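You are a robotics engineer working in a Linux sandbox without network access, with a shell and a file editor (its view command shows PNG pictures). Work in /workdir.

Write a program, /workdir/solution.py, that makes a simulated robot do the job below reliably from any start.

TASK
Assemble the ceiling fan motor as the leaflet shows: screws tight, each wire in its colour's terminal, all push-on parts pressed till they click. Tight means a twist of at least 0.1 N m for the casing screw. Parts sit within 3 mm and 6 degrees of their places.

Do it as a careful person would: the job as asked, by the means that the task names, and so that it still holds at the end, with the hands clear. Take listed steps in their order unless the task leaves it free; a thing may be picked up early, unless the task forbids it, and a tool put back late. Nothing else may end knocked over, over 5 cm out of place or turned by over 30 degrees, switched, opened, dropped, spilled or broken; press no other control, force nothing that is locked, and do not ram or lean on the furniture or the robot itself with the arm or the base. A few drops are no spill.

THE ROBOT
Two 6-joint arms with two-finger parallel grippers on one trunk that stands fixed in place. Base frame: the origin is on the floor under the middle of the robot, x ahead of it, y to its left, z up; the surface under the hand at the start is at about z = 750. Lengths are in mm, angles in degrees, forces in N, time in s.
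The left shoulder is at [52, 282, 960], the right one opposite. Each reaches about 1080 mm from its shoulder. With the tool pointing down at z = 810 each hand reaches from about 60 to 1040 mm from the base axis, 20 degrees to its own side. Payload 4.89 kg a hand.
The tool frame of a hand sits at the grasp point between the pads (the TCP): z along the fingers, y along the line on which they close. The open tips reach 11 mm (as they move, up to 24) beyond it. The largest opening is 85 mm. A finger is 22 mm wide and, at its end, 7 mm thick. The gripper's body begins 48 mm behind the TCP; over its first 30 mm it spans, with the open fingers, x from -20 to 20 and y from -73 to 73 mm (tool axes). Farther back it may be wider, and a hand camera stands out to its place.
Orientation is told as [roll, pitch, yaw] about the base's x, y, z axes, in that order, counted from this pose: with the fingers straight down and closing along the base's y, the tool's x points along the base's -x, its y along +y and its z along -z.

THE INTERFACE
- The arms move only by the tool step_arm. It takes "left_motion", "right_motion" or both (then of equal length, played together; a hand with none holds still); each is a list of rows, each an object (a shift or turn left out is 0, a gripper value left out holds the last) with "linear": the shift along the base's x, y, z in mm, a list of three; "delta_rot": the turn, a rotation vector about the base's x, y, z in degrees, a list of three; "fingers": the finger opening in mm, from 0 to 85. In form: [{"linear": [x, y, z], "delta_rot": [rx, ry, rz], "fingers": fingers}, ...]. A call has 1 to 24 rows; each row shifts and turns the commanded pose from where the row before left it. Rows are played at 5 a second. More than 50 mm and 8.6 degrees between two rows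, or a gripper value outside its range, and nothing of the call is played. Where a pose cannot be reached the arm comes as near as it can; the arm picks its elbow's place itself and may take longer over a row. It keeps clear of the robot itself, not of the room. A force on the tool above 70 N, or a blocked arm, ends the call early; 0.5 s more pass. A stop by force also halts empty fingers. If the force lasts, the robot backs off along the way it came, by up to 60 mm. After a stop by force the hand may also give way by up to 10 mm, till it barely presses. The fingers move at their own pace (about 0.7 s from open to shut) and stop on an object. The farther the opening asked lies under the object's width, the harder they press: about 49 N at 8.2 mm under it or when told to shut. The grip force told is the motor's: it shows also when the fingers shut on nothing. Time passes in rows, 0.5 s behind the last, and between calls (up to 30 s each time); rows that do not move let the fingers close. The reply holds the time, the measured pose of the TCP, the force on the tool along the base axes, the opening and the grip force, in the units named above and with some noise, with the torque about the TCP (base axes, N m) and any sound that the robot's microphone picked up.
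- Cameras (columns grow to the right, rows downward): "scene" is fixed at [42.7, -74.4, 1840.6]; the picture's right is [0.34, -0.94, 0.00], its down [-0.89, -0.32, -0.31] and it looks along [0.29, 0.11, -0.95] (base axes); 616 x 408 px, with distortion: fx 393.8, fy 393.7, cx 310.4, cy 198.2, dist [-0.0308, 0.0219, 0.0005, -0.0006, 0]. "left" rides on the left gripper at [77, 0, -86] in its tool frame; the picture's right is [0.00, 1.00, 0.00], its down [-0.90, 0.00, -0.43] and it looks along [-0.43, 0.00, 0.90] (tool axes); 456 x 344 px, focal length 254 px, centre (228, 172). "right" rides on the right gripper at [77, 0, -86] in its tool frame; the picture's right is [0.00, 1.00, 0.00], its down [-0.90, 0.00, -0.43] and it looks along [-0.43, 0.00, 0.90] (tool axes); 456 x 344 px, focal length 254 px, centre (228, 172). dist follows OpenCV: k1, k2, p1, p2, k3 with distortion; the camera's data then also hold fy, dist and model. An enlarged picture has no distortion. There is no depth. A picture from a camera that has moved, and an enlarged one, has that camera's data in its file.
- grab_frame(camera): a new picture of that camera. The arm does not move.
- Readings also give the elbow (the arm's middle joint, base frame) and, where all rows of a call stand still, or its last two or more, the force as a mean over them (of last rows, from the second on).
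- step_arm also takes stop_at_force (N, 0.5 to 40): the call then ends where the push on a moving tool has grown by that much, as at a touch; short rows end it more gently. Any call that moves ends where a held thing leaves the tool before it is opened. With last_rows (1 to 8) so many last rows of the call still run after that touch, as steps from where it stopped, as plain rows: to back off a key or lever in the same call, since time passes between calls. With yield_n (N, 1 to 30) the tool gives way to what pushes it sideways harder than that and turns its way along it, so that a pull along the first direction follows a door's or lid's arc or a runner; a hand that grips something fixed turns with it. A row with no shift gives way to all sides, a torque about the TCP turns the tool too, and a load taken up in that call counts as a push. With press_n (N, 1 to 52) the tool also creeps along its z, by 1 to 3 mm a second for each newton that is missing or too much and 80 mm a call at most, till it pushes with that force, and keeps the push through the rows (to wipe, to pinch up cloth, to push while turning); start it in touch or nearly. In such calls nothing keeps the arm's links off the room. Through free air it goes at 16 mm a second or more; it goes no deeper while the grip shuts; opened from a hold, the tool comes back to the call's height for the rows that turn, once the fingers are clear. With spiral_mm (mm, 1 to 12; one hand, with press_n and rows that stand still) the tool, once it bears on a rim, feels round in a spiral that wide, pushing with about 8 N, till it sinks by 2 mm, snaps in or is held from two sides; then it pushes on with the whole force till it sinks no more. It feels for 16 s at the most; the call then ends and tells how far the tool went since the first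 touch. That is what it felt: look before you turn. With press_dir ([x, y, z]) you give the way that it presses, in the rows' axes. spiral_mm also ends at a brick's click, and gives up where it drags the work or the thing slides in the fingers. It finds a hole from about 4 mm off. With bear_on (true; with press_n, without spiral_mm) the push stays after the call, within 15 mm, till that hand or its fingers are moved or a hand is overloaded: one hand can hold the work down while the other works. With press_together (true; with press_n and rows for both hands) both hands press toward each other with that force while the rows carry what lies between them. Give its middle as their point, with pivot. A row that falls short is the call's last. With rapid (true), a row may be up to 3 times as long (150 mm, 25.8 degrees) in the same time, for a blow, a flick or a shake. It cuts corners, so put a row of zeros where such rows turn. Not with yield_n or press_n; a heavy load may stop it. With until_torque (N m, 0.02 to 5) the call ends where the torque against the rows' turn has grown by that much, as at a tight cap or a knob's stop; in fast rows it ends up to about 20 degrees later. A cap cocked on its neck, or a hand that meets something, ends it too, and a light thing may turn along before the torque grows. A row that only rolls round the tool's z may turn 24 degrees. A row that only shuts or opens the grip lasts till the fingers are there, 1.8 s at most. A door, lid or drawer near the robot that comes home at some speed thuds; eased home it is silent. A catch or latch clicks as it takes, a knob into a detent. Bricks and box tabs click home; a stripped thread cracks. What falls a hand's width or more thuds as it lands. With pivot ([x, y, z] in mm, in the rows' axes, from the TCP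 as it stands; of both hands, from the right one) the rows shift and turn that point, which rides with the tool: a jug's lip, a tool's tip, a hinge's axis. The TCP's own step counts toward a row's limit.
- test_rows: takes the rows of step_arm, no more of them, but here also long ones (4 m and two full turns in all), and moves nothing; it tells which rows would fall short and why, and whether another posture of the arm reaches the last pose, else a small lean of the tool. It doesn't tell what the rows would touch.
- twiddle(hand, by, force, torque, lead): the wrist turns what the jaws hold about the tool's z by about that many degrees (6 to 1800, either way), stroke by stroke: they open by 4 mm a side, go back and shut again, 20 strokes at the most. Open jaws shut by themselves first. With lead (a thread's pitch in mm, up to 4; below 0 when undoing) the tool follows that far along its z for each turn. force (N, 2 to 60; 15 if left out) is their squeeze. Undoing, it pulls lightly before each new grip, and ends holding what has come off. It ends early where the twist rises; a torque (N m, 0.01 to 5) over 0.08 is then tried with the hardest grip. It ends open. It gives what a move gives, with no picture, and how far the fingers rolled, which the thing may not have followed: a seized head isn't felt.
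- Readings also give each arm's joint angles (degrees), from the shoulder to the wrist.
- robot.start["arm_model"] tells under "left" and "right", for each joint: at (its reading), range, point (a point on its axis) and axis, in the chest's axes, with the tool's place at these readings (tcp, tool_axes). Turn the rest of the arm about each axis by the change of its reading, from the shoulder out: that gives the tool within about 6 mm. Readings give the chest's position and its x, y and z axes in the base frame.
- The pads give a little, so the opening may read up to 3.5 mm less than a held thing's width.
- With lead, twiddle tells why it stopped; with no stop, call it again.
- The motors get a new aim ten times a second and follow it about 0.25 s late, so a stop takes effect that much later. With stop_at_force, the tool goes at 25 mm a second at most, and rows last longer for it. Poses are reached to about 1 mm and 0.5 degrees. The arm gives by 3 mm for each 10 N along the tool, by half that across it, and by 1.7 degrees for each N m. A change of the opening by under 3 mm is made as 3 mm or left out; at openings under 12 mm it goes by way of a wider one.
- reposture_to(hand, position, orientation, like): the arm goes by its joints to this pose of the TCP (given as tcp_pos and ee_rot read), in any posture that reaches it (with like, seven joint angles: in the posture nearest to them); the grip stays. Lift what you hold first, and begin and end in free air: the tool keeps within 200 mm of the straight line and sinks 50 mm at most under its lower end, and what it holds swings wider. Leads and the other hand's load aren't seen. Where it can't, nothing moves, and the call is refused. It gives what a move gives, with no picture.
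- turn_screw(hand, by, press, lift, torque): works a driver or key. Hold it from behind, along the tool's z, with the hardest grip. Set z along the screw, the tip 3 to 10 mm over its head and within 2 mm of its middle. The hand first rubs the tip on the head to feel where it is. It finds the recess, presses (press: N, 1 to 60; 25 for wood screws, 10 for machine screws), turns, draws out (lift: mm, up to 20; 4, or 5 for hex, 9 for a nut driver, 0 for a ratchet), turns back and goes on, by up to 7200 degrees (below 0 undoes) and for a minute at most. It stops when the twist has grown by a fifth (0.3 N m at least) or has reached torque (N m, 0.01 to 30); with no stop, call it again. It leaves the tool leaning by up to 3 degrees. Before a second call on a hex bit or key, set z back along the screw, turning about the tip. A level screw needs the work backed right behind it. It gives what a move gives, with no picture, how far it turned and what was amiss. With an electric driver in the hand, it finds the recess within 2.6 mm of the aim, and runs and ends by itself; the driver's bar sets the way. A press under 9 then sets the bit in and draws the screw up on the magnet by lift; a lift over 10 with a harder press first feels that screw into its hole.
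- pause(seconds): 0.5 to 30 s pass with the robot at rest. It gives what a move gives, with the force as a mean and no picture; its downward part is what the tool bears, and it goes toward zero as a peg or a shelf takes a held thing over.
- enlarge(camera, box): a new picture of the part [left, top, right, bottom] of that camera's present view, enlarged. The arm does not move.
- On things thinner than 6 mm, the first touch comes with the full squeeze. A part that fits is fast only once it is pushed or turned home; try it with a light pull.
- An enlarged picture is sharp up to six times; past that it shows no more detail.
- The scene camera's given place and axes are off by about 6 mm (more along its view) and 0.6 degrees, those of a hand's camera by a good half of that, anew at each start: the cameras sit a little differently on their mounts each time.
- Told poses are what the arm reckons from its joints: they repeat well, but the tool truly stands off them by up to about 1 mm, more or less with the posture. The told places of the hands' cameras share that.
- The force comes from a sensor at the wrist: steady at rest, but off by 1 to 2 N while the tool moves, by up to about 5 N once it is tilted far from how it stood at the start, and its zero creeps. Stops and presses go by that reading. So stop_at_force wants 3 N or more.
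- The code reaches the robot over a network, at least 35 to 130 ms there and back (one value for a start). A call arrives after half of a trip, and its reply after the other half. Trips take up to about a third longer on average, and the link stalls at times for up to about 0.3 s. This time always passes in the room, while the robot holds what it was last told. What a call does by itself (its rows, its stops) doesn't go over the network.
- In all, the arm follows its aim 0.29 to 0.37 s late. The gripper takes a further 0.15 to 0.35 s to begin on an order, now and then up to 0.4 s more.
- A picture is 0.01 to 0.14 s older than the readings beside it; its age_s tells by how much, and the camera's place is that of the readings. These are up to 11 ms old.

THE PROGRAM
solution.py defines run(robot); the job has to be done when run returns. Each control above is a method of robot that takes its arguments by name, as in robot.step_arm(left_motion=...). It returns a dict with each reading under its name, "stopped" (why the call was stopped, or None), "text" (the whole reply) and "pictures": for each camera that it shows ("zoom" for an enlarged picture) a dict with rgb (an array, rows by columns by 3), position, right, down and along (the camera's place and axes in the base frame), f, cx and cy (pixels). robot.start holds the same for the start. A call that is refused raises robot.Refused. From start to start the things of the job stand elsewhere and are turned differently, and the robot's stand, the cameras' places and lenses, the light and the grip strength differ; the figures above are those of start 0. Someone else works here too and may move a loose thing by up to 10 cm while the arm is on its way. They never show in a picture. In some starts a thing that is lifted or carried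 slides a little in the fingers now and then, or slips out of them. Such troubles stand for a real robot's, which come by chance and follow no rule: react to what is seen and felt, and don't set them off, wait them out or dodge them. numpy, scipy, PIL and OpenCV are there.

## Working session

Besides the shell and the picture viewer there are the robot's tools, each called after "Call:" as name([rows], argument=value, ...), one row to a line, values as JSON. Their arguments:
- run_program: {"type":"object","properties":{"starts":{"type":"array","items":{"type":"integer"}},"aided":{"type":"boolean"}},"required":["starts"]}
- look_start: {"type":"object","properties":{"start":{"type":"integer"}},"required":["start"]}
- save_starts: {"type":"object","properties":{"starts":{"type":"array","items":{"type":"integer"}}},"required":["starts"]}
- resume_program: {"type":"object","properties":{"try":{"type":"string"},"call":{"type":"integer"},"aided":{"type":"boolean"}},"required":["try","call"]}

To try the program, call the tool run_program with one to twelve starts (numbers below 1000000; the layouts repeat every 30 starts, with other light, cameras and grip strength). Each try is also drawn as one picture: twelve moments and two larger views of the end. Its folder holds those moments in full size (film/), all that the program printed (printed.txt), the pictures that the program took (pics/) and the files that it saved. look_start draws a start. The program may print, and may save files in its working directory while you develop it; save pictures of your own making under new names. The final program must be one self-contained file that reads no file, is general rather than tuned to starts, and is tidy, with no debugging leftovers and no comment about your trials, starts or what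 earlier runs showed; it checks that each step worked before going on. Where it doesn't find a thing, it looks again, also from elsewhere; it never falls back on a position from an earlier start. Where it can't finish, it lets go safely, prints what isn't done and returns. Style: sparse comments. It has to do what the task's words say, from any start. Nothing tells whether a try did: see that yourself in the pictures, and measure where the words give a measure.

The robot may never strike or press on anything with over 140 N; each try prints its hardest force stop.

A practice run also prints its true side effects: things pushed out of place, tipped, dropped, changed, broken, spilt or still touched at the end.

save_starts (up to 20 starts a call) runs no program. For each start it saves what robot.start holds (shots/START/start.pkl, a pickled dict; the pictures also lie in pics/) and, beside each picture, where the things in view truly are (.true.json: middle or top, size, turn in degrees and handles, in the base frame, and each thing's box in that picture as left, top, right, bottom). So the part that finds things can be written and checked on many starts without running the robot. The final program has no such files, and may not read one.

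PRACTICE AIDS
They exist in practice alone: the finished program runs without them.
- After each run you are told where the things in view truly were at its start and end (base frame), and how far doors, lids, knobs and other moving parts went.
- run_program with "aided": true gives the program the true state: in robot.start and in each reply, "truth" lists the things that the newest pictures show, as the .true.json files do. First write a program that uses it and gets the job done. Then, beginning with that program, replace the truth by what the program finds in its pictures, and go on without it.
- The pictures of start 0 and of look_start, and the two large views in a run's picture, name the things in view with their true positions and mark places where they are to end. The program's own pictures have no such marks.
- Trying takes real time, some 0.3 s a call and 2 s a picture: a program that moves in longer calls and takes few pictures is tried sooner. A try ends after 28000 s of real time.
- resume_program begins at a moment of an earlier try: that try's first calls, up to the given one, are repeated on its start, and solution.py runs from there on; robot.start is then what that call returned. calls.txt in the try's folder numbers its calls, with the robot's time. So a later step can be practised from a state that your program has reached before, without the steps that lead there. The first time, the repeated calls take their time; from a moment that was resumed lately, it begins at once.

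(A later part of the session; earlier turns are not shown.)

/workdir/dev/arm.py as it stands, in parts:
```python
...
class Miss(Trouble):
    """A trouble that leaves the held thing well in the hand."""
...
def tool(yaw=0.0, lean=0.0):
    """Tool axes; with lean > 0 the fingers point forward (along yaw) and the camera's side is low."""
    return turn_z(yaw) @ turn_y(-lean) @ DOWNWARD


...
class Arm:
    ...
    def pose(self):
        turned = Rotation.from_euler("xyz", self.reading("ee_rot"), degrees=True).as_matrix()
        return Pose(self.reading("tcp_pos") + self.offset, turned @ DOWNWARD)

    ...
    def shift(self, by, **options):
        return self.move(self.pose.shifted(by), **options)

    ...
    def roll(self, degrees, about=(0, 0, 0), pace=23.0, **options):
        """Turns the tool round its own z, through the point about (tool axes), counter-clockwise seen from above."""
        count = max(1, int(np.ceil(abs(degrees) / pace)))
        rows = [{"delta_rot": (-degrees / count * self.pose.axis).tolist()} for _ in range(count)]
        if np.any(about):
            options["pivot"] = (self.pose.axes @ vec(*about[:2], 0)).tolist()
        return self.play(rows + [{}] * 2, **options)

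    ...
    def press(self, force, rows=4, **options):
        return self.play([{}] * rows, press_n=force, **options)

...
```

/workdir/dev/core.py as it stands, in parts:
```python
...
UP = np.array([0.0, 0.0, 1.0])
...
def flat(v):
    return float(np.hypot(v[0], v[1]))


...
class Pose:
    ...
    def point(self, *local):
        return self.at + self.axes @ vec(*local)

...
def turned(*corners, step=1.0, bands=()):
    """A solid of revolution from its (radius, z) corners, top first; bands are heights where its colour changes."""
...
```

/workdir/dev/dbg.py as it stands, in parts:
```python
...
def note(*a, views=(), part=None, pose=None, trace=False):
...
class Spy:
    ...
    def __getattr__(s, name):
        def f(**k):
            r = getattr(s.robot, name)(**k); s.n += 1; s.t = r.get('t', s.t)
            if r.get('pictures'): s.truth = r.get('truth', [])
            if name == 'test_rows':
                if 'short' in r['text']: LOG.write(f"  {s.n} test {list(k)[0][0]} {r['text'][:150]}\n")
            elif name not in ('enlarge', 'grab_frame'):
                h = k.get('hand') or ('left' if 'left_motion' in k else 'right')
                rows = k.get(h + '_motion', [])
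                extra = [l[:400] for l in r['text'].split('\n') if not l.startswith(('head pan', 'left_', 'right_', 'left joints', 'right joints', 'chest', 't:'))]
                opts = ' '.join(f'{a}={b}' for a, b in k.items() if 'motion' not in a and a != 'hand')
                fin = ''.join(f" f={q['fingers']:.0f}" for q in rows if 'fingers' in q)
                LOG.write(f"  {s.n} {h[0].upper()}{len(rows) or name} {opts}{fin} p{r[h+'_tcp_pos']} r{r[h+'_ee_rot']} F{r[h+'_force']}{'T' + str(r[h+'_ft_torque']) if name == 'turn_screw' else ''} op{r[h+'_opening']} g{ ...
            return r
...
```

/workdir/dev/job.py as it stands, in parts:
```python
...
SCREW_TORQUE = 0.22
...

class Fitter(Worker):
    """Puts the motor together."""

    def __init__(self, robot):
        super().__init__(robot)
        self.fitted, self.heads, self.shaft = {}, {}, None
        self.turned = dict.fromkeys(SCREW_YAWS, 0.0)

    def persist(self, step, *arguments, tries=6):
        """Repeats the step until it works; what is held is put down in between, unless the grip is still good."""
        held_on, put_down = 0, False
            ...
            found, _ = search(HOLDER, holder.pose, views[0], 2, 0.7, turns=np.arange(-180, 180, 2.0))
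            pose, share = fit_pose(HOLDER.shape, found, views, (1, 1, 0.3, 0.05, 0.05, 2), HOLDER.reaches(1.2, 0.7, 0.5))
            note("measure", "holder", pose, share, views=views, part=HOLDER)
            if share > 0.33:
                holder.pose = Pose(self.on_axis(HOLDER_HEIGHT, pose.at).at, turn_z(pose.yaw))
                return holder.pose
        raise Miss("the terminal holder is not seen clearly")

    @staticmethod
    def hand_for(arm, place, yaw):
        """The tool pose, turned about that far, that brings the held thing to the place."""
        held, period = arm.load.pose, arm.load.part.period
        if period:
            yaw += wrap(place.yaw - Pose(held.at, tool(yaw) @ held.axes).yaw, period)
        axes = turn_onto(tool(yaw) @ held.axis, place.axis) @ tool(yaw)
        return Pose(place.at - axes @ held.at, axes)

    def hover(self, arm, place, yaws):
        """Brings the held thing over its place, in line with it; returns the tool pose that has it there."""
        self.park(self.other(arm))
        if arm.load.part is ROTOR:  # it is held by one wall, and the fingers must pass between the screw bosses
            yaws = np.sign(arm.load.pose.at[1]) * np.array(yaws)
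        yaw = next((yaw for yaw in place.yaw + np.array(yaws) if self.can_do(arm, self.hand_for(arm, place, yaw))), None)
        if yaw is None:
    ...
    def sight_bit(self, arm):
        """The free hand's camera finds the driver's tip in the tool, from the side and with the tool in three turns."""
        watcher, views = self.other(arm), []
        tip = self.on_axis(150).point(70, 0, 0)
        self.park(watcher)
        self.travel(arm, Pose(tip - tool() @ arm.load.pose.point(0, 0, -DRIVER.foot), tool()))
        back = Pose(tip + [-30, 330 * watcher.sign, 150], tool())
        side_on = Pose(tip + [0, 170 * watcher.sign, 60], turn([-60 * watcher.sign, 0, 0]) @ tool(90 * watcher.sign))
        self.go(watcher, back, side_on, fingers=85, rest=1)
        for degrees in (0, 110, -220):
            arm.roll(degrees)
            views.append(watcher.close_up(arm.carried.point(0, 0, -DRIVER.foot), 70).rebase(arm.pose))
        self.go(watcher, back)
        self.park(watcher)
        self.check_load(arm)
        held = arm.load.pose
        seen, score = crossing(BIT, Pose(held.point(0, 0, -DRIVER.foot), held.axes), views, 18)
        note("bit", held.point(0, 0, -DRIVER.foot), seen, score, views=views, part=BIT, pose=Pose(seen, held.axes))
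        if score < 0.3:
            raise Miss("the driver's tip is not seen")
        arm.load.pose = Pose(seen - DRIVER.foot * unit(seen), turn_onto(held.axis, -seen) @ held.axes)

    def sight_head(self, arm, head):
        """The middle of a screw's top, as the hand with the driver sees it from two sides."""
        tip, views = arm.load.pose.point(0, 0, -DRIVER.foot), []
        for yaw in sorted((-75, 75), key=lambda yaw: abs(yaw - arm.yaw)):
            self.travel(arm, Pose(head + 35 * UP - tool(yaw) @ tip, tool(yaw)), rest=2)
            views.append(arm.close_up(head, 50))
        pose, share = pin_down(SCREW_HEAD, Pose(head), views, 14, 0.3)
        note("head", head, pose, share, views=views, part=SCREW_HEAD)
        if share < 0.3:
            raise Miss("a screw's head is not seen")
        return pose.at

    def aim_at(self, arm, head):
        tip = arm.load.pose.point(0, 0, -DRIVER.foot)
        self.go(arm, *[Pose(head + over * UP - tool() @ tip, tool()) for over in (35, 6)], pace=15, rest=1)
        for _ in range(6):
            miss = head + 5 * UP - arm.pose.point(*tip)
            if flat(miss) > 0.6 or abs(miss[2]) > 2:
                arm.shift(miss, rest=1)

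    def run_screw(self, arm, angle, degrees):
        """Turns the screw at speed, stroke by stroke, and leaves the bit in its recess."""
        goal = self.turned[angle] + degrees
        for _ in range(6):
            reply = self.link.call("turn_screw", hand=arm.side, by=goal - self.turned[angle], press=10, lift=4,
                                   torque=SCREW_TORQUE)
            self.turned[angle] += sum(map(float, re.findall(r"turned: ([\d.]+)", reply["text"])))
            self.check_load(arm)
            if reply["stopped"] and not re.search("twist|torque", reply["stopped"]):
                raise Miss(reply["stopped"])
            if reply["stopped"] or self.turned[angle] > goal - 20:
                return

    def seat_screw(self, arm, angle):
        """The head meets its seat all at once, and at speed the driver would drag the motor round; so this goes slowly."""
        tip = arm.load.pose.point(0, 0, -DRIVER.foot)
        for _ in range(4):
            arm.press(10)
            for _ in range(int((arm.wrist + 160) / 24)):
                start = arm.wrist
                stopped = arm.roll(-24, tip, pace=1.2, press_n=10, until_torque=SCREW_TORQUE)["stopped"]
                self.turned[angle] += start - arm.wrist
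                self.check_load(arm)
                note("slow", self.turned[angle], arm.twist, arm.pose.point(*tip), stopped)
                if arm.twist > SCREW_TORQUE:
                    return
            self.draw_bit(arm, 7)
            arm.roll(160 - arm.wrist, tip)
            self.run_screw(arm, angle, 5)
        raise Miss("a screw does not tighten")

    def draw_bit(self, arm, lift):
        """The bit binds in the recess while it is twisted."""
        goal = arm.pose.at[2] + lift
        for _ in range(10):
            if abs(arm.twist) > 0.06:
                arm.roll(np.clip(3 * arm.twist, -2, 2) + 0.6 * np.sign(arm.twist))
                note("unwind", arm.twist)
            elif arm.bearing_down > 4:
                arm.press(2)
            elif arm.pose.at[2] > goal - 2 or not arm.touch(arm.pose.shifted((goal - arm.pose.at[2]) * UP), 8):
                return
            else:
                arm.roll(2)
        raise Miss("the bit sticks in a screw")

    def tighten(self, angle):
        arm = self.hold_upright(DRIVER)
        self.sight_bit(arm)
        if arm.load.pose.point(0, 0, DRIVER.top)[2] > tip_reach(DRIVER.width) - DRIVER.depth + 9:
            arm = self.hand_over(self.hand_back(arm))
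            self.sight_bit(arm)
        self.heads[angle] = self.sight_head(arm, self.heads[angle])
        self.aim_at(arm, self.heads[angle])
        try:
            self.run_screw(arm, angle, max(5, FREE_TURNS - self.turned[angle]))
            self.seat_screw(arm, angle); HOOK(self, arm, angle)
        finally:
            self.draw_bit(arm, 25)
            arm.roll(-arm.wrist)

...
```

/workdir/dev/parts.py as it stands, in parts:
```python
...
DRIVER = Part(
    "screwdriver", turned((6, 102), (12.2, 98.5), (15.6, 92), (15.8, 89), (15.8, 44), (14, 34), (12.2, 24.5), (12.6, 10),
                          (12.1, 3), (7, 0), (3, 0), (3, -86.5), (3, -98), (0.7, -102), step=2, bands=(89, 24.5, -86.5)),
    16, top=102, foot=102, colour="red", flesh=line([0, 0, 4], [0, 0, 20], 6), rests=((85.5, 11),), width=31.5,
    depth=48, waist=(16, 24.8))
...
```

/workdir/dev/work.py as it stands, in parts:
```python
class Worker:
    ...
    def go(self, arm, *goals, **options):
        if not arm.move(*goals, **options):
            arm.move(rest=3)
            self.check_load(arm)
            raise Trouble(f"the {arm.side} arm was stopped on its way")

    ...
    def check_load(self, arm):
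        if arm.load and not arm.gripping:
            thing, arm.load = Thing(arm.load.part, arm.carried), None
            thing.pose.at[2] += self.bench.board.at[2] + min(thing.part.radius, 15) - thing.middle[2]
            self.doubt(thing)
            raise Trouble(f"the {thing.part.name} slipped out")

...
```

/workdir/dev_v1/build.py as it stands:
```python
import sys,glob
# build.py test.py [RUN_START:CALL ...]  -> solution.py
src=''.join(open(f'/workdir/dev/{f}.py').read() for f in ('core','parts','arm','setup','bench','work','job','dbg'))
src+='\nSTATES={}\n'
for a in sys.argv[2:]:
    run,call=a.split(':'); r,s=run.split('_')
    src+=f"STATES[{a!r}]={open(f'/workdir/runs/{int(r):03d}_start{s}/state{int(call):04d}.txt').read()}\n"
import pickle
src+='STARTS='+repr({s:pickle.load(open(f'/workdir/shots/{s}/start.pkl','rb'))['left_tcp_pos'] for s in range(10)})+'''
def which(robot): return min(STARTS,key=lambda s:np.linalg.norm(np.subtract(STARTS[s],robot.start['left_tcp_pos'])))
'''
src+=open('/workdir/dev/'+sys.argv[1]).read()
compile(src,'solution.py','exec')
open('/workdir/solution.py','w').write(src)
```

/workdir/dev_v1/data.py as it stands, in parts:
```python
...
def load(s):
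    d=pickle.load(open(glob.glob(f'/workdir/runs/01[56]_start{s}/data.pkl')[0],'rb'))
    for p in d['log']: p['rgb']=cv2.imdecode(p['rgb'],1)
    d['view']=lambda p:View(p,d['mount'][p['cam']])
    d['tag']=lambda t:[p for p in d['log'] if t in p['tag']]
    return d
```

```bash
cd /workdir && grep -v "slow\|until_torque" runs/030_start30/log.txt | cut -c1-220 | sed -n '48,130p'; sed -n '1,3p' runs/030_start30/calls.txt | cut -c1-300; grep -n "^511\|^ *511" runs/030_start30/calls.txt | cut -c1-900
```

```text
  559 L7  p[425.9,187.0,1000.5] r[0.6,-0.5,-14.7] F[-0.9,-0.1,-1.0] op29.1 g42 
#559 t1225 TROUBLE Miss('a screw does not tighten')
  560 L8  p[535.8,109.6,1101.6] r[0.2,0.0,-0.4] F[-0.6,0.5,-1.6] op29.1 g43 
  561 R24  f=85 p[532.3,-59.5,983.8] r[0.1,60.2,-89.8] F[-0.6,-1.4,-1.9] op85.2 g0 
  562 L3  p[535.9,109.5,1101.2] r[0.2,0.0,-0.4] F[-0.8,0.6,-1.5] op29.1 g43 
  564 L7  p[536.1,110.4,1101.0] r[-0.1,-0.2,109.5] F[-0.1,0.3,-1.6] op29.1 g43 
  566 L12  p[535.7,110.4,1100.9] r[0.0,0.3,-110.1] F[-0.7,0.6,-1.8] op29.1 g43 
  568 R14  p[503.8,-219.4,1072.8] r[0.0,-0.2,0.0] F[-0.3,0.5,-1.7] op85.2 g0 
  569 R9  p[429.2,-359.1,1439.8] r[0.1,-0.2,-0.1] F[-0.6,0.1,-1.6] op85.2 g0 
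#569 t1246 bit [1.9,-0.1,178.4] [1.9,-0.1,178.4] 0.54
   truth red screwdriver [532,113,1024] z[921,1127] tilt 87 yaw 153
  570 L9  p[419.4,182.3,1021.7] r[-0.1,0.0,-75.3] F[-1.1,-0.1,-1.6] op29.1 g43 
  572 L21  p[420.2,186.2,1021.8] r[0.1,0.0,75.0] F[-0.3,0.7,-1.5] op29.1 g43 
#573 t1254 head [418.8,184.3,808.0] <427.3,185.9,802.9 t0.1 b135 y0.0> 0.65
   truth casing screw [548,95,790] z[780,800] tilt 0 yaw -138
   truth casing screw [409,37,796] z[786,806] tilt 0 yaw 137
   truth casing screw [428,186,790] z[780,800] tilt 0 yaw -172
  574 L13  p[428.3,186.3,987.8] r[-0.3,-0.1,0.2] F[-0.9,0.3,-1.3] op29.1 g42 
  575 L2  p[428.5,187.0,986.4] r[-0.2,-0.1,0.3] F[-1.0,0.6,-0.9] op29.1 g43 
  576 Lturn_screw by=5.0 press=10 lift=4 torque=0.22 p[427.3,185.9,976.1] r[0.1,-1.1,-8.0] F[-0.6,0.2,-0.2]T[-0.01,-0.11,0.18] op29.1 g42 turned: 0.0 stopped: the twist has grown
  577 L4 press_n=10 p[427.8,185.7,976.1] r[0.2,-0.9,-7.9] F[-1.7,0.6,9.5] op29.1 g42 
  584 L3  p[428.3,185.8,975.9] r[0.2,-0.8,-7.1] F[-0.7,0.9,-1.1] op29.1 g42 
#584 t1278 unwind -0.02
  585 L4 stop_at_force=8 p[428.1,185.7,982.9] r[0.2,-0.8,-7.1] F[-0.6,0.1,-1.4] op29.1 g42 
  586 L9 pivot=[-1.9186781622940876,0.13100253376666388,-0.027186276095368167] p[424.9,187.0,982.9] r[-0.6,0.4,145.0] F[-0.4,0.0,-1.3] op29.1 g43 
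  587 Lturn_screw by=5.0 press=10 lift=4 torque=0.22 p[429.9,186.1,975.9] r[-0.2,-1.0,80.3] F[-0.4,0.5,0.9]T[-0.09,-0.11,0.21] op29.4 g42 turned: 0.0 stopped: the twist has grown
  588 L4 press_n=10 p[430.3,185.9,975.9] r[0.0,-1.1,80.3] F[-1.3,0.5,9.7] op29.4 g43 
  599 L3  p[430.2,186.0,975.9] r[-0.2,-1.1,81.2] F[-1.0,-0.1,-0.2] op29.4 g43 
#599 t1309 unwind -0.01
  600 L4 stop_at_force=8 p[430.1,186.0,983.2] r[-0.2,-1.1,81.2] F[-0.8,0.6,-2.0] op29.4 g43 
  601 L5 pivot=[-0.18784124233623253,-1.9137948325357093,-0.036491842412146154] p[428.5,185.3,983.0] r[-1.0,-0.2,144.8] F[-0.5,0.8,-1.3] op29.4 g43 
  602 Lturn_screw by=5.0 press=10 lift=4 torque=0.22 p[431.9,188.2,976.1] r[-0.4,-0.8,78.4] F[-0.6,-0.2,0.6]T[0.03,-0.2,0.15] op29.4 g42 turned: 0.0 stopped: the twist has grown
  603 L4 press_n=10 p[432.3,188.0,976.1] r[-0.3,-0.8,78.4] F[-1.6,0.2,8.0] op29.4 g44 
  614 L3  p[432.5,188.1,976.0] r[-0.3,-0.8,79.2] F[-1.6,0.4,-0.1] op29.4 g43 
#614 t1340 unwind 0.00
  615 L4 stop_at_force=8 p[432.6,188.0,983.1] r[-0.3,-0.8,79.2] F[-0.9,0.4,-1.1] op29.4 g42 
  616 L5 pivot=[-0.25454945309269245,-1.9062376804688856,-0.02625127456426383] p[430.8,187.3,983.4] r[-0.8,-0.2,145.1] F[-1.4,0.3,-1.5] op29.4 g44 
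  617 Lturn_screw by=5.0 press=10 lift=4 torque=0.22 p[435.7,188.2,975.9] r[0.0,-1.1,76.3] F[0.0,0.5,0.0]T[-0.07,-0.09,0.17] op29.4 g43 turned: 1.0 stopped: the twist has grown
  618 L4 press_n=10 p[436.4,188.0,976.1] r[0.2,-1.1,76.4] F[-1.5,1.2,9.0] op29.4 g43 
  629 L3  p[436.9,187.7,976.1] r[0.3,-1.2,77.1] F[-0.7,-0.2,-0.5] op29.4 g43 
#629 t1370 unwind -0.01
  630 L4 stop_at_force=8 p[436.5,187.8,983.1] r[0.3,-1.2,77.1] F[-0.6,0.6,-1.7] op29.4 g43 
  631 L5 pivot=[-0.3241735071103427,-1.895382643032836,-0.04077771086118791] p[434.9,187.0,982.8] r[-1.0,-0.7,145.2] F[-1.7,0.0,-1.3] op29.4 g42 
  632 Lturn_screw by=5.0 press=10 lift=4 torque=0.22 p[439.1,189.8,975.9] r[-0.2,-0.9,73.8] F[-0.8,0.4,1.1]T[-0.09,-0.11,0.19] op29.4 g43 turned: 1.0 stopped: the twist has grown
  633 L3  p[439.2,189.8,975.9] r[-0.2,-0.9,74.9] F[-0.9,-0.3,-0.1] op29.4 g42 
#633 t1388 unwind -0.01
  634 L13 stop_at_force=8 p[439.2,190.0,1000.4] r[-0.2,-0.9,74.9] F[-0.9,0.2,-0.8] op29.4 g43 
  635 L6  p[439.0,190.3,1000.4] r[0.6,-0.3,-14.3] F[-0.6,0.2,-1.5] op29.4 g42 
#635 t1394 TROUBLE Miss('a screw does not tighten')
  636 L7  p[534.9,109.4,1101.7] r[0.2,0.0,0.1] F[-0.8,1.0,-1.1] op29.4 g43 
  637 R24  f=85 p[532.6,-59.0,982.8] r[-0.1,59.9,-90.1] F[-1.8,-1.6,-1.9] op85.2 g0 
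  638 L3  p[535.1,109.7,1101.4] r[0.1,0.0,0.0] F[-1.2,0.1,-1.4] op29.4 g43 
  640 L7  p[535.9,110.4,1101.4] r[0.2,-0.1,109.7] F[-0.5,0.6,-1.2] op29.4 g43 
  642 L12  p[534.8,109.2,1101.1] r[-0.3,0.1,-109.7] F[-1.4,0.0,-0.9] op29.4 g43 
  644 R14  p[503.5,-219.1,1072.4] r[0.0,0.2,0.2] F[-0.4,0.3,-1.1] op85.2 g0 
  645 R9  p[429.4,-359.1,1440.2] r[0.0,0.0,-0.2] F[-1.0,-0.3,-1.1] op85.2 g0 
#645 t1415 bit [1.9,-0.1,178.4] [1.4,-0.2,178.2] 0.54
   truth red screwdriver [531,112,1025] z[922,1128] tilt 86 yaw 161
  646 L9  p[428.5,185.6,1016.3] r[0.0,-0.2,-75.4] F[-1.2,0.4,-0.7] op29.4 g43 
  648 L21  p[426.9,186.6,1017.1] r[0.0,-0.1,75.2] F[-1.0,-0.3,-1.2] op29.4 g44 
#649 t1422 head [427.3,185.9,802.9] <440.1,190.7,802.0 t0.1 b96 y0.0> 0.66
   truth casing screw [546,84,790] z[780,800] tilt 0 yaw -146
   truth casing screw [400,46,796] z[786,806] tilt 0 yaw 129
   truth casing screw [441,191,790] z[780,800] tilt 0 yaw 180
  650 L13  p[441.3,191.7,985.7] r[-0.1,0.0,0.0] F[-1.4,0.0,-1.0] op29.4 g43 
  651 Lturn_screw by=5.0 press=10 lift=4 torque=0.22 p[439.6,192.1,976.0] r[0.3,-1.5,-18.3] F[-0.8,0.7,0.6]T[-0.11,-0.18,0.18] op29.4 g42 turned: 1.0 stopped: the twist has grown
  652 L4 press_n=10 p[440.2,191.9,975.9] r[0.3,-1.4,-18.3] F[-1.8,0.6,7.8] op29.4 g43 
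  659 L3  p[440.4,192.0,976.0] r[0.2,-1.4,-17.5] F[-1.0,0.3,-0.4] op29.4 g43 
#659 t1446 unwind -0.01
  660 L4 stop_at_force=8 p[440.3,192.1,983.3] r[0.2,-1.4,-17.4] F[-1.1,0.3,-0.6] op29.4 g43 
  661 L10 pivot=[-1.3744551082611205,0.1823702323785167,-0.03421419498234225] p[438.1,192.7,982.6] r[-0.5,1.4,146.3] F[-0.9,0.0,-1.2] op29.4 g42 
  662 Lturn_screw by=5.0 press=10 lift=4 torque=0.22 p[443.5,191.3,977.1] r[0.0,-0.5,75.2] F[-1.3,0.1,-1.2]T[-0.06,-0.22,-0.01] op29.4 g42 turned: 4.0
  663 L4 press_n=10 p[443.7,191.3,975.9] r[-0.1,-0.5,75.1] F[-1.5,0.3,9.3] op29.4 g42 
  674 L3  p[444.3,191.2,975.9] r[0.1,-0.5,72.2] F[-1.2,0.7,-0.4] op29.4 g43 
#674 t1482 unwind 0.00
  675 L4 stop_at_force=8 p[444.5,191.4,983.0] r[0.1,-0.5,72.2] F[-0.8,-0.1,-0.6] op29.4 g43 
  676 L6 pivot=[-0.19207405467421085,-1.3735034302087266,-0.012338644457212642] p[443.1,190.4,983.1] r[-0.4,-0.3,146.3] F[-1.0,-0.2,-1.1] op29.4 g43 
  677 Lturn_screw by=5.0 press=10 lift=4 torque=0.22 p[443.6,190.6,976.9] r[-0.5,-0.3,146.3] F[-0.4,0.7,0.1]T[-0.04,-0.08,-0.01] op29.1 g43 turned: 0.0
  678 L4 press_n=10 p[443.9,190.6,976.9] r[-0.5,-0.4,146.3] F[-1.4,0.8,9.6] op29.1 g43 
  692 L3  p[444.8,191.3,975.8] r[0.0,-0.5,72.1] F[-1.0,0.4,-0.5] op29.1 g43 
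#692 t1517 unwind -0.01
  693 L4 stop_at_force=8 p[444.9,191.2,983.2] r[0.0,-0.5,72.1] F[-1.0,0.2,-1.9] op29.1 g42 
  694 L6 pivot=[-0.19447174256566302,-1.3731696517541068,-0.0119250268826527] p[443.7,190.4,983.1] r[-0.3,-0.3,146.0] F[-0.4,0.3,-1.5] op29.1 g43 
1 2.5 s step_arm
2 5.2 s step_arm
3 5.3 s grab_frame
511:511 1129.6 s step_arm
```

```bash
cd /workdir && cat dev/sub.py && python3 - <<'E'
import re
s=open('dev/job.py').read()
a=s.index("    def aim_at(self, arm, head):"); b=s.index("    def run_screw(")
s=s[:a]+'''    @staticmethod
    def aim_at(arm, point):
        for _ in range(6):
            miss = point - arm.pose.point(*bit_tip(arm))
            if flat(miss) > 0.6 or abs(miss[2]) > 2:
                arm.shift(miss, rest=1)

'''+s[b:]
a=s.index("    def seat_screw("); b=s.index("    def draw_bit(")
s=s[:a]+'''    def seat_screw(self, arm, angle):
        """The head meets its seat all at once, and at speed the driver would drag the motor round; so this goes slowly."""
        tip = bit_tip(arm)
        arm.press(10)
        level = arm.pose.point(*tip)[2]
        for _ in range(30):
            recess = arm.pose.point(*tip)
            if abs(recess[2] - level) > 4:
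                break
            if arm.wrist < -140:
                self.draw_bit(arm, 7)
                arm.roll(272, tip)
                self.aim_at(arm, recess + 5 * UP)
                arm.press(10, 6)
            start = arm.wrist
            stopped = arm.roll(-24, tip, pace=1.2, press_n=10, until_torque=SCREW_TORQUE)["stopped"]
            self.turned[angle] += start - arm.wrist
            self.check_load(arm)
            note("slow", self.turned[angle], arm.twist, arm.pose.point(*tip), bool(stopped))
            for _ in range(4 if stopped else 0):
                arm.roll(-0.8, tip, press_n=10)
                note("snug", arm.twist)
                if arm.twist > SCREW_TORQUE:
                    return
        raise Miss("a screw does not tighten")

'''+s[b:]
s=s.replace('''        self.aim_at(arm, self.heads[angle])
''','''        self.go(arm, *[Pose(self.heads[angle] + over * UP - tool() @ bit_tip(arm), tool()) for over in (35, 6)], pace=15, rest=1)
        self.aim_at(arm, self.heads[angle] + 5 * UP)
''')
s=s.replace("tool() @ arm.load.pose.point(0, 0, -DRIVER.foot)","tool() @ bit_tip(arm)").replace("tip, views = arm.load.pose.point(0, 0, -DRIVER.foot), []","tip, views = bit_tip(arm), []")
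s=s.replace('''

class Fitter(Worker):''','''

def bit_tip(arm):
    """The tip of the held driver in the tool's axes."""
    return arm.load.pose.point(0, 0, -DRIVER.foot)


class Fitter(Worker):''')
open('dev/job.py','w').write(s)
E
sed -i 's/extra = \[l\[:400\]/extra = [l[:150]/; s/opts = .*/opts = " ".join(f"{a}={b}" for a, b in k.items() if "motion" not in a and a not in ("hand", "pivot"))/' dev/dbg.py
python3 dev/build.py x6.py 26_30:480
```

```text
def sub(f, *pairs):
    s=open(f'/workdir/dev/{f}.py').read()
    for a,b in zip(pairs[::2],pairs[1::2]):
        assert s.count(a)==1,(f,a,s.count(a))
        s=s.replace(a,b)
    open(f'/workdir/dev/{f}.py','w').write(s)
```

Call:
resume_program(try="026_start30", call=480, aided=true)

```text
start 30: the program ran to its end; ended at 1544 s after 179 calls; force stops 0; side effects: none; picture: runs/031_start30/film.png
truly, at the start (base frame, mm): fan rotor middle [524.0, -105.0, 773.0], turned -90.0 degrees; wound stator middle [339.0, -105.0, 828.0], turned -177.0 degrees; brass spacer middle [264.0, 418.0, 770.0], turned 114.0 degrees; upper fan casing middle [512.0, 459.0, 784.0], turned 163.0 degrees; stop collar middle [314.0, 260.0, 775.0], turned -90.0 degrees; red-sealed bearing middle [314.0, 455.0, 775.0], turned -90.0 degrees; blue-sealed bearing middle [314.0, 385.0, 775.0], turned -90.0 degrees; casing screw middle [249.0, -75.0, 754.0], turned -107.0 degrees; nylon terminal holder middle [280.0, 50.0, 771.0], turned -142.0 degrees; running capacitor middle [295.0, -254.0, 775.0], turned -116.0 degrees; red wire tail middle [474.0, -220.0, 798.0], turned -90.0 degrees; rubber shaft cap middle [601.0, -279.0, 770.0], turned 44.0 degrees; fan leaflet middle [788.0, 123.0, 883.0], turned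 -80.0 degrees; red screwdriver middle [429.0, -295.0, 777.0], turned 180.0 degrees; lower fan casing middle [464.0, 110.0, 777.0], turned -90.0 degrees; fan job board middle [444.0, 110.0, 763.0], turned -90.0 degrees
truly, at the end (base frame, mm): wound stator middle [465.0, 109.0, 829.0], turned -176.0 degrees; upper fan casing middle [465.0, 109.0, 811.0], turned 151.0 degrees; stop collar middle [465.0, 109.0, 841.0], turned -89.0 degrees; blue-sealed bearing middle [465.0, 109.0, 831.0], turned -89.0 degrees; casing screw middle [552.0, 109.0, 790.0], turned -131.0 degrees; casing screw middle [421.0, 184.0, 790.0], turned -163.0 degrees; nylon terminal holder middle [280.0, 50.0, 771.0], turned -142.0 degrees; running capacitor middle [294.0, -256.0, 776.0], turned -115.0 degrees; rubber shaft cap middle [601.0, -279.0, 770.0], turned 44.0 degrees
```

```bash
cd /workdir && cut -c1-170 runs/031_start30/log.txt | grep -v "^  [0-9]* [LR][0-9]*  p\|truth red" | sed -n '1,140p'
```

```text
#480 t0 STEP 11 tightening a screw
  482 R24  f=85 p[532.9,-59.6,984.0] r[0.5,60.1,-89.3] F[-1.4,-1.6,-2.2] op85.2 g0 
#490 t920 bit [1.1,-2.0,179.2] [1.7,-0.2,178.6] 0.52
#494 t928 head [420.2,184.8,805.9] <418.7,184.2,807.5 t0.1 b98 y0.0> 0.64
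   truth casing screw [551,111,790] z[780,800] tilt 0 yaw -131
   truth casing screw [421,34,796] z[786,806] tilt 0 yaw 145
   truth casing screw [419,185,796] z[786,806] tilt 0 yaw -165
  497 Lturn_screw by=1930.0 press=10 lift=4 torque=0.22 p[416.6,185.2,986.0] r[0.3,-0.3,-150.0] F[-0.9,0.5,-1.1]T[-0.06,-0.12,-0.02] op29.4 g43 turned: 471.0
  498 Lturn_screw by=1459.0 press=10 lift=4 torque=0.22 p[417.7,185.0,984.2] r[0.1,-0.5,-134.5] F[-1.0,0.7,-2.0]T[-0.11,-0.12,-0.03] op29.4 g42 turned: 815.0
  499 Lturn_screw by=644.0 press=10 lift=4 torque=0.22 p[417.5,185.9,978.2] r[-0.1,-1.2,-34.7] F[-1.0,-0.3,-1.2]T[0.01,-0.13,-0.02] op29.4 g43 turned: 641.0
  500 L4 press_n=10 p[418.6,185.5,976.2] r[-0.1,-1.2,-34.7] F[-1.8,0.5,9.3] op29.4 g43 
  501 L22 press_n=10 until_torque=0.22 p[418.4,184.7,976.5] r[0.2,-1.0,-58.8] F[-1.4,0.0,7.3] op29.4 g43 
#501 t1083 slow 1950.90 -0.01 [419.5,183.7,797.9] False
  502 L22 press_n=10 until_torque=0.22 p[417.5,184.1,976.3] r[0.7,-0.7,-82.5] F[-2.8,0.0,10.4] op29.4 g43 
#502 t1088 slow 1974.40 0.00 [419.6,183.9,797.7] False
  503 L22 press_n=10 until_torque=0.22 p[417.2,184.7,976.2] r[0.8,-0.6,-106.8] F[-2.3,1.3,9.9] op29.4 g43 
#503 t1094 slow 1999.00 0.00 [419.4,183.9,797.6] False
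  504 L22 press_n=10 until_torque=0.22 p[415.7,185.0,976.3] r[1.1,-0.1,-130.7] F[-3.0,1.4,9.2] op29.4 g43 
#504 t1099 slow 2022.90 -0.01 [419.1,183.9,797.7] False
  505 L22 press_n=10 until_torque=0.22 p[415.5,185.9,976.0] r[1.0,0.3,-154.5] F[-3.0,0.8,9.1] op29.4 g43 
#505 t1104 slow 2046.70 -0.01 [419.2,184.4,797.4] False
  506 L22 press_n=10 until_torque=0.22 p[415.2,186.7,976.1] r[0.9,0.7,-175.3] F[-1.0,-0.3,0.0] op29.4 g43 stopped in row 20 (left hand): the torque grew by the amount ask
#506 t1108 slow 2067.70 -0.02 [419.3,184.4,797.5] True
  507 L3 press_n=10 p[415.6,186.5,976.1] r[0.8,0.6,-175.8] F[-1.6,0.5,10.1] op29.4 g43 
#507 t1110 snug 0.09
  508 L3 press_n=10 p[416.0,186.4,976.1] r[0.8,0.5,-176.4] F[-1.2,0.3,7.7] op29.4 g43 
#508 t1111 snug 0.23
[([464.0, 109.0, 811.0], 151.0), ([421.0, 34.0, 796.0], 145.0), ([420.0, 185.0, 790.0], -162.0), ([418.0, 190.0, 899.0], 77.0)]
  510 L3 press_n=10 p[415.8,186.6,976.1] r[0.9,0.6,-175.4] F[-1.3,-0.3,9.4] op29.4 g43 
#510 t1112 back -160.90 0.01
  511 L3 press_n=10 p[416.0,186.4,976.1] r[0.8,0.5,-173.9] F[-1.5,1.0,9.2] op29.4 g43 
#511 t1114 back -159.30 -0.03
  512 L3 press_n=10 p[416.2,186.3,976.1] r[0.8,0.5,-172.3] F[-1.8,1.6,9.3] op29.4 g43 
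#512 t1115 back -157.70 0.00
  513 L3 press_n=10 p[416.2,186.2,976.1] r[0.8,0.5,-170.8] F[-1.9,0.8,9.9] op29.4 g43 
#513 t1116 back -156.20 0.01
  514 L3 press_n=10 p[416.1,186.2,976.1] r[0.9,0.5,-169.3] F[-1.7,0.3,10.2] op29.4 g43 
#514 t1118 back -154.70 -0.02
  515 L3 press_n=10 p[416.3,186.0,976.1] r[0.8,0.4,-167.8] F[-1.8,0.7,10.5] op29.4 g43 
#515 t1119 back -153.20 0.02
  516 L3 press_n=10 p[416.3,185.9,976.1] r[0.8,0.4,-166.8] F[-1.4,0.9,10.1] op29.4 g43 
#516 t1120 back -152.10 -0.26
  517 L3 press_n=10 p[416.0,185.9,976.1] r[0.9,0.5,-164.9] F[-1.8,0.4,9.4] op29.4 g42 
#517 t1122 back -150.20 0.00
  518 L3 press_n=10 p[416.3,185.7,975.9] r[0.8,0.4,-163.3] F[-1.7,0.6,10.1] op29.4 g43 
#518 t1123 back -148.60 -0.02
  519 L3 press_n=10 p[415.9,185.9,975.9] r[1.0,0.5,-161.8] F[-1.2,0.9,8.4] op29.4 g42 
#519 t1124 back -147.20 -0.02
  520 L3 press_n=10 p[416.0,185.7,975.9] r[0.9,0.5,-160.3] F[-2.2,1.1,9.2] op29.4 g42 
#520 t1126 back -145.60 -0.03
  521 L3 press_n=10 p[416.2,185.4,975.9] r[0.8,0.4,-158.8] F[-1.6,0.5,9.8] op29.4 g43 
#521 t1127 back -144.00 -0.04
  522 L3 press_n=10 p[415.8,185.6,975.9] r[1.0,0.5,-157.3] F[-0.5,0.6,9.2] op29.4 g43 
#522 t1128 back -142.60 -0.03
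  523 L3 press_n=10 p[416.0,185.4,975.9] r[0.9,0.5,-155.8] F[-1.8,1.5,10.0] op29.4 g43 
#523 t1130 back -141.00 -0.02
[([465.0, 109.0, 811.0], 151.0), ([551.0, 110.0, 790.0], -131.0), ([421.0, 34.0, 796.0], 145.0), ([420.0, 185.0, 790.0], -151.0), ([416.0, 189.0, 899.0], 99.0)]
  525 L4 press_n=10 p[416.2,185.2,975.9] r[0.8,0.5,-155.8] F[-1.5,1.6,10.1] op29.4 g43 
  526 L4 press_n=2 p[415.9,185.9,975.9] r[1.1,0.5,-155.7] F[-0.9,0.3,-0.3] op29.4 g43 
  527 L4 stop_at_force=8 p[415.7,186.1,982.7] r[1.0,0.5,-155.7] F[-1.0,0.6,-1.5] op29.4 g43 
  530 L6 press_n=10 p[416.8,187.5,976.2] r[-0.5,0.7,115.9] F[-2.2,1.2,6.8] op29.4 g43 
  531 L22 press_n=10 until_torque=0.22 p[417.8,187.5,975.9] r[-0.7,0.4,94.5] F[-0.7,0.0,0.3] op29.4 g42 stopped in row 21 (left hand): the torque grew by the amount asked
#531 t1146 slow 2089.10 -0.02 [420.4,184.7,797.3] True
  532 L3 press_n=10 p[418.1,187.3,975.9] r[-0.6,0.3,93.8] F[-2.0,0.3,12.0] op29.4 g43 
#532 t1147 snug 0.03
  533 L3 press_n=10 p[418.3,187.2,976.0] r[-0.6,0.3,93.3] F[-1.8,0.3,9.5] op29.4 g43 
#533 t1148 snug 0.21
  534 L3 press_n=10 p[418.5,187.1,976.0] r[-0.5,0.2,92.7] F[-1.8,0.4,9.4] op29.4 g43 
#534 t1150 snug 0.24
[([465.0, 109.0, 811.0], 151.0), ([551.0, 110.0, 790.0], -131.0), ([421.0, 185.0, 790.0], -163.0), ([423.0, 186.0, 899.0], -2.0)]
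#536 t1151 unwind -0.04
  537 L4 press_n=2 p[418.1,187.3,976.0] r[-0.6,0.3,93.7] F[-0.7,0.3,2.7] op29.4 g43 
  538 L13 stop_at_force=8 p[418.1,187.2,999.3] r[-0.6,0.3,93.6] F[-0.9,1.0,-2.2] op29.4 g42 
#539 t1158 STEP 12 tightening a screw
  541 R24  f=85 p[532.2,-59.4,983.5] r[-0.4,60.0,-90.1] F[-1.0,-1.7,-2.1] op85.2 g0 
#549 t1179 bit [1.7,-0.2,178.6] [1.8,-0.1,178.0] 0.52
#553 t1187 head [420.4,33.4,805.9] <420.7,33.8,807.9 t0.2 b71 y0.0> 0.65
   truth casing screw [551,110,790] z[780,800] tilt 0 yaw -131
   truth casing screw [421,34,796] z[786,806] tilt 0 yaw 145
   truth casing screw [421,185,790] z[780,800] tilt 0 yaw -163
  555 Lturn_screw by=1930.0 press=10 lift=4 torque=0.22 p[420.3,35.0,985.3] r[0.2,-0.8,-157.9] F[-0.4,0.8,-1.6]T[-0.12,-0.05,-0.02] op29.4 g43 turned: 714.0
  556 Lturn_screw by=1216.0 press=10 lift=4 torque=0.22 p[420.1,34.4,983.3] r[0.1,-0.7,-142.0] F[-0.8,0.8,-1.4]T[-0.12,-0.11,-0.02] op29.4 g43 turned: 725.0
  557 Lturn_screw by=491.0 press=10 lift=4 torque=0.22 p[421.7,33.9,977.9] r[-0.3,-0.6,-74.4] F[-0.8,0.2,-1.5]T[-0.04,-0.1,-0.02] op29.4 g43 turned: 488.0
  558 L4 press_n=10 p[421.8,33.7,976.3] r[-0.3,-0.7,-74.4] F[-0.8,0.3,9.2] op29.4 g44 
  559 L22 press_n=10 until_torque=0.22 p[420.0,33.3,976.3] r[0.2,-0.6,-98.2] F[-1.4,1.5,11.5] op29.4 g43 
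#559 t1339 slow 1950.60 0.00 [420.5,33.2,798.3] False
  560 L22 press_n=10 until_torque=0.22 p[419.5,33.3,975.9] r[0.3,-0.4,-122.3] F[-1.3,1.2,9.2] op29.4 g43 
#560 t1344 slow 1974.60 -0.01 [420.5,33.4,797.9] False
  561 L22 press_n=10 until_torque=0.22 p[419.2,34.3,976.1] r[0.5,-0.4,-146.3] F[-1.7,1.4,11.1] op29.4 g43 
#561 t1350 slow 1998.80 -0.02 [420.5,33.4,798.1] False
  562 L22 press_n=10 until_torque=0.22 p[418.9,35.1,976.0] r[0.6,-0.2,-170.0] F[-1.6,1.1,10.7] op29.4 g43 
#562 t1355 slow 2022.50 0.00 [420.4,33.6,798.0] False
  563 L22 press_n=10 until_torque=0.22 p[419.0,35.6,976.0] r[0.5,0.1,165.9] F[-1.5,0.5,8.7] op29.4 g43 
#563 t1360 slow 2046.70 0.00 [420.7,33.7,798.0] False
  564 L4 press_n=2 p[418.5,36.3,976.0] r[0.6,0.4,165.9] F[-0.3,-0.6,2.2] op29.4 g43 
  565 L4 stop_at_force=8 p[418.0,36.0,982.1] r[0.9,-0.3,165.9] F[-1.1,0.3,-1.4] op29.4 g43 
  573 L6 press_n=10 p[422.5,38.0,976.1] r[0.1,0.7,77.8] F[-0.7,1.2,9.0] op29.4 g43 
  574 L22 press_n=10 until_torque=0.22 p[423.3,37.6,975.8] r[-0.3,0.8,53.7] F[0.3,1.6,8.8] op29.4 g43 
#574 t1380 slow 2070.90 0.00 [421.6,33.5,797.8] False
  575 L22 press_n=10 until_torque=0.22 p[424.2,36.9,975.8] r[-0.5,0.7,29.8] F[-1.0,0.7,9.8] op29.4 g43 
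#575 t1386 slow 2094.70 0.00 [421.6,33.5,797.8] False
  576 L22 press_n=10 until_torque=0.22 p[424.1,36.1,975.8] r[-0.8,0.4,5.8] F[-1.1,0.2,9.4] op29.4 g43 
#576 t1391 slow 2118.70 -0.01 [421.3,33.2,797.8] False
  577 L22 press_n=10 until_torque=0.22 p[423.8,35.7,975.8] r[-1.0,-0.1,-18.4] F[-1.0,0.1,7.0] op29.4 g43 
#577 t1396 slow 2142.90 0.00 [421.3,33.1,797.8] False
  578 L22 press_n=10 until_torque=0.22 p[424.0,34.7,975.7] r[-0.9,-0.3,-42.2] F[-1.6,0.5,9.7] op29.4 g43 
#578 t1401 slow 2166.60 0.00 [421.4,33.1,797.7] False
  579 L22 press_n=10 until_torque=0.22 p[423.0,34.4,975.6] r[-0.7,-0.8,-64.0] F[-0.4,-0.4,0.7] op29.4 g43 stopped in row 21 (left hand): the torque grew by the amount ask
#579 t1408 slow 2188.30 -0.01 [421.2,32.8,797.6] True
  580 L3 press_n=10 p[423.3,34.1,975.5] r[-0.7,-0.6,-64.8] F[-1.2,0.9,9.7] op29.4 g43 
#580 t1409 snug 0.02
  581 L3 press_n=10 p[423.6,33.7,975.6] r[-0.8,-0.5,-65.1] F[-1.7,0.7,9.2] op29.4 g43 
#581 t1410 snug 0.13
  582 L3 press_n=10 p[423.3,34.0,975.6] r[-0.7,-0.7,-66.1] F[-1.1,0.6,8.5] op29.4 g43 
#582 t1412 snug 0.18
  583 L3 press_n=10 p[423.3,34.0,975.6] r[-0.7,-0.7,-66.8] F[-1.3,0.4,11.5] op29.4 g43 
#583 t1413 snug 0.18
  584 L22 press_n=10 until_torque=0.22 p[423.4,33.9,975.6] r[-0.8,-0.8,-79.8] F[-0.7,-0.2,0.5] op29.4 g43 stopped in row 12 (left hand): the torque grew by the amount ask
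#584 t1419 slow 2201.40 -0.02 [421.0,32.8,797.6] True
  585 L3 press_n=10 p[423.9,33.6,975.6] r[-0.9,-0.7,-80.1] F[-1.9,0.9,8.7] op29.4 g43 
#585 t1420 snug 0.24
#586 t1421 unwind -0.03
  587 L4 press_n=2 p[423.7,33.8,975.6] r[-0.8,-0.8,-79.1] F[-0.9,0.5,-0.6] op29.4 g43 
  588 L13 stop_at_force=8 p[423.5,33.9,999.7] r[-0.8,-0.8,-79.1] F[-1.3,0.4,-1.4] op29.4 g43 
#589 t1428 STEP 13 putting the screwdriver back
#591 t1431 in hand screwdriver <0.8,-0.1,76.0 t179.4 b176 y81.2> <1.3,-0.1,76.7 t179.6 b-177 y94.2> 0.70
#591 t1431 handover <504.3,-183.1,905.1 t45.1 b90 y89.1> <504.1,-182.5,929.5 t140.6 b90 y89.2>
  592 R16  f=39 p[503.5,-212.0,965.9] r[-0.3,-39.6,90.5] F[-1.2,-1.2,-1.4] op38.8 g0 
  595 R24 stop_at_force=5.0 p[504.1,-182.9,930.4] r[-1.0,-39.3,90.8] F[-1.3,-1.6,-1.1] op38.8 g0 
  596 R1  f=0 p[504.0,-182.9,930.4] r[-0.4,-39.6,90.4] F[-2.3,-1.9,-1.0] op27.3 g43 
  598 L1  f=41 p[504.4,-128.8,959.0] r[-45.0,-0.4,0.9] F[-0.4,0.5,-0.5] op41.2 g0 
  603 R24 stop_at_force=5.0 p[445.3,-294.5,795.9] r[-0.2,0.0,-0.2] F[-1.0,-0.2,-0.4] op27.3 g42 
  604 R8 stop_at_force=5.0 p[445.1,-294.5,792.6] r[0.0,0.3,-0.2] F[-1.2,0.1,0.2] op27.3 g43 TOUCH
  606 R1  f=35 p[445.2,-294.7,793.5] r[0.0,0.3,-0.2] F[-0.7,0.0,-0.7] op35.3 g0 
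  610 R8  f=85 p[443.4,-294.8,982.9] r[0.0,-0.1,-0.2] F[-1.1,-0.1,-1.1] op85.2 g0 
  612 R7  f=85 p[354.6,-294.9,948.7] r[0.0,-0.2,-0.2] F[-0.8,0.5,-0.4] op85.2 g0 
#613 t1474 inspect screwdriver right <430.6,-295.6,771.3 t84.9 b-0 y-1.1> 0.68
#613 t1474 STEP 14 checking the screws
  615 R17  f=85 p[550.8,42.8,886.4] r[0.2,0.1,-89.6] F[-1.0,0.0,-0.3] op85.2 g0 
  617 R6  f=85 p[549.9,107.2,869.6] r[-0.3,0.2,-89.6] F[-1.5,-0.1,-0.4] op85.2 g0 
```

```bash
cd /workdir && cut -c1-170 runs/031_start30/log.txt | sed -n '/^  565 /,/^  573 /p'; cut -c1-170 runs/031_start30/log.txt | sed -n '/STEP 14/,$p' | grep -v "^  [0-9]* [LR][0-9]* " 
```

```text
  565 L4 stop_at_force=8 p[418.0,36.0,982.1] r[0.9,-0.3,165.9] F[-1.1,0.3,-1.4] op29.4 g43 
  566 L14  p[420.0,37.8,982.6] r[0.2,0.9,77.4] F[-0.8,0.4,-0.5] op29.4 g43 
  567 L2  p[422.4,37.5,980.3] r[0.2,0.9,77.7] F[-0.9,-0.1,-1.3] op29.4 g43 
  568 L2  p[422.9,38.3,981.0] r[0.2,0.9,77.8] F[-0.6,-0.4,-1.3] op29.4 g43 
  569 L2  p[421.4,38.2,981.6] r[0.2,0.9,77.8] F[-1.1,0.1,-1.3] op29.4 g43 
  570 L2  p[422.5,37.4,980.3] r[0.2,0.9,77.8] F[-0.9,1.3,-1.9] op29.4 g43 
  571 L2  p[422.1,39.0,981.0] r[0.2,0.9,77.8] F[-0.6,0.9,-1.4] op29.4 g43 
  572 L2  p[422.3,38.1,981.3] r[0.2,0.9,77.8] F[-1.0,0.4,-1.4] op29.4 g43 
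  573 L6 press_n=10 p[422.5,38.0,976.1] r[0.1,0.7,77.8] F[-0.7,1.2,9.0] op29.4 g43 
#613 t1474 STEP 14 checking the screws
#618 t1483 measure screw head <549.9,110.2,799.8 t0.0 b0 y0.3> <551.8,108.1,796.7 t0.8 b69 y0.3> 0.59
   truth casing screw [552,109,790] z[780,800] tilt 0 yaw -131
   truth casing screw [421,184,790] z[780,800] tilt 0 yaw -163
#624 t1491 measure screw head <418.7,184.2,799.8 t0.0 b0 y0.3> <420.0,183.8,801.6 t1.6 b100 y0.3> 0.71
   truth casing screw [552,109,790] z[780,800] tilt 0 yaw -131
   truth casing screw [421,184,790] z[780,800] tilt 0 yaw -163
#630 t1497 measure screw head <420.7,33.8,799.8 t0.0 b0 y0.3> <421.6,32.1,798.1 t1.5 b92 y0.3> 0.63
   truth casing screw [552,109,790] z[780,800] tilt 0 yaw -131
   truth casing screw [421,34,790] z[780,800] tilt 0 yaw 114
   truth casing screw [421,184,790] z[780,800] tilt 0 yaw -163
#630 t1497 casing now <464.4,108.0,772.6 t0.0 b0 y0.3>
#630 t1497 STEP 15 stop collar
#636 t1502 measure shaft <464.4,108.0,888.4 t0.0 b0 y0.3> <464.6,108.7,887.8 t1.2 b-127 y0.3> 0.75
   truth wound stator [465,109,829] z[768,889] tilt 0 yaw -176
#642 t1514 inspect stop collar left <313.9,259.8,779.9 t0.6 b-78 y-0.0> 0.90
   truth stop collar [314,260,775] z[770,780] tilt 0 yaw -90
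#643 t1514 pick stop collar left <313.9,259.7,795.8 t180.0 b0 y180.0> 25.50 39.50 0.00
#653 t1528 in hand stop collar <-0.1,1.2,15.7 t179.0 b-121 y118.0> <0.1,-0.2,15.7 t179.1 b-112 y135.2> 0.91
   truth stop collar [465,108,902] z[897,907] tilt 1 yaw -90
#656 t1538 insert True 0.17 [464.6,109.1,861.7]
#656 t1538 let go 0.17 0
#657 t1539 DONE
```

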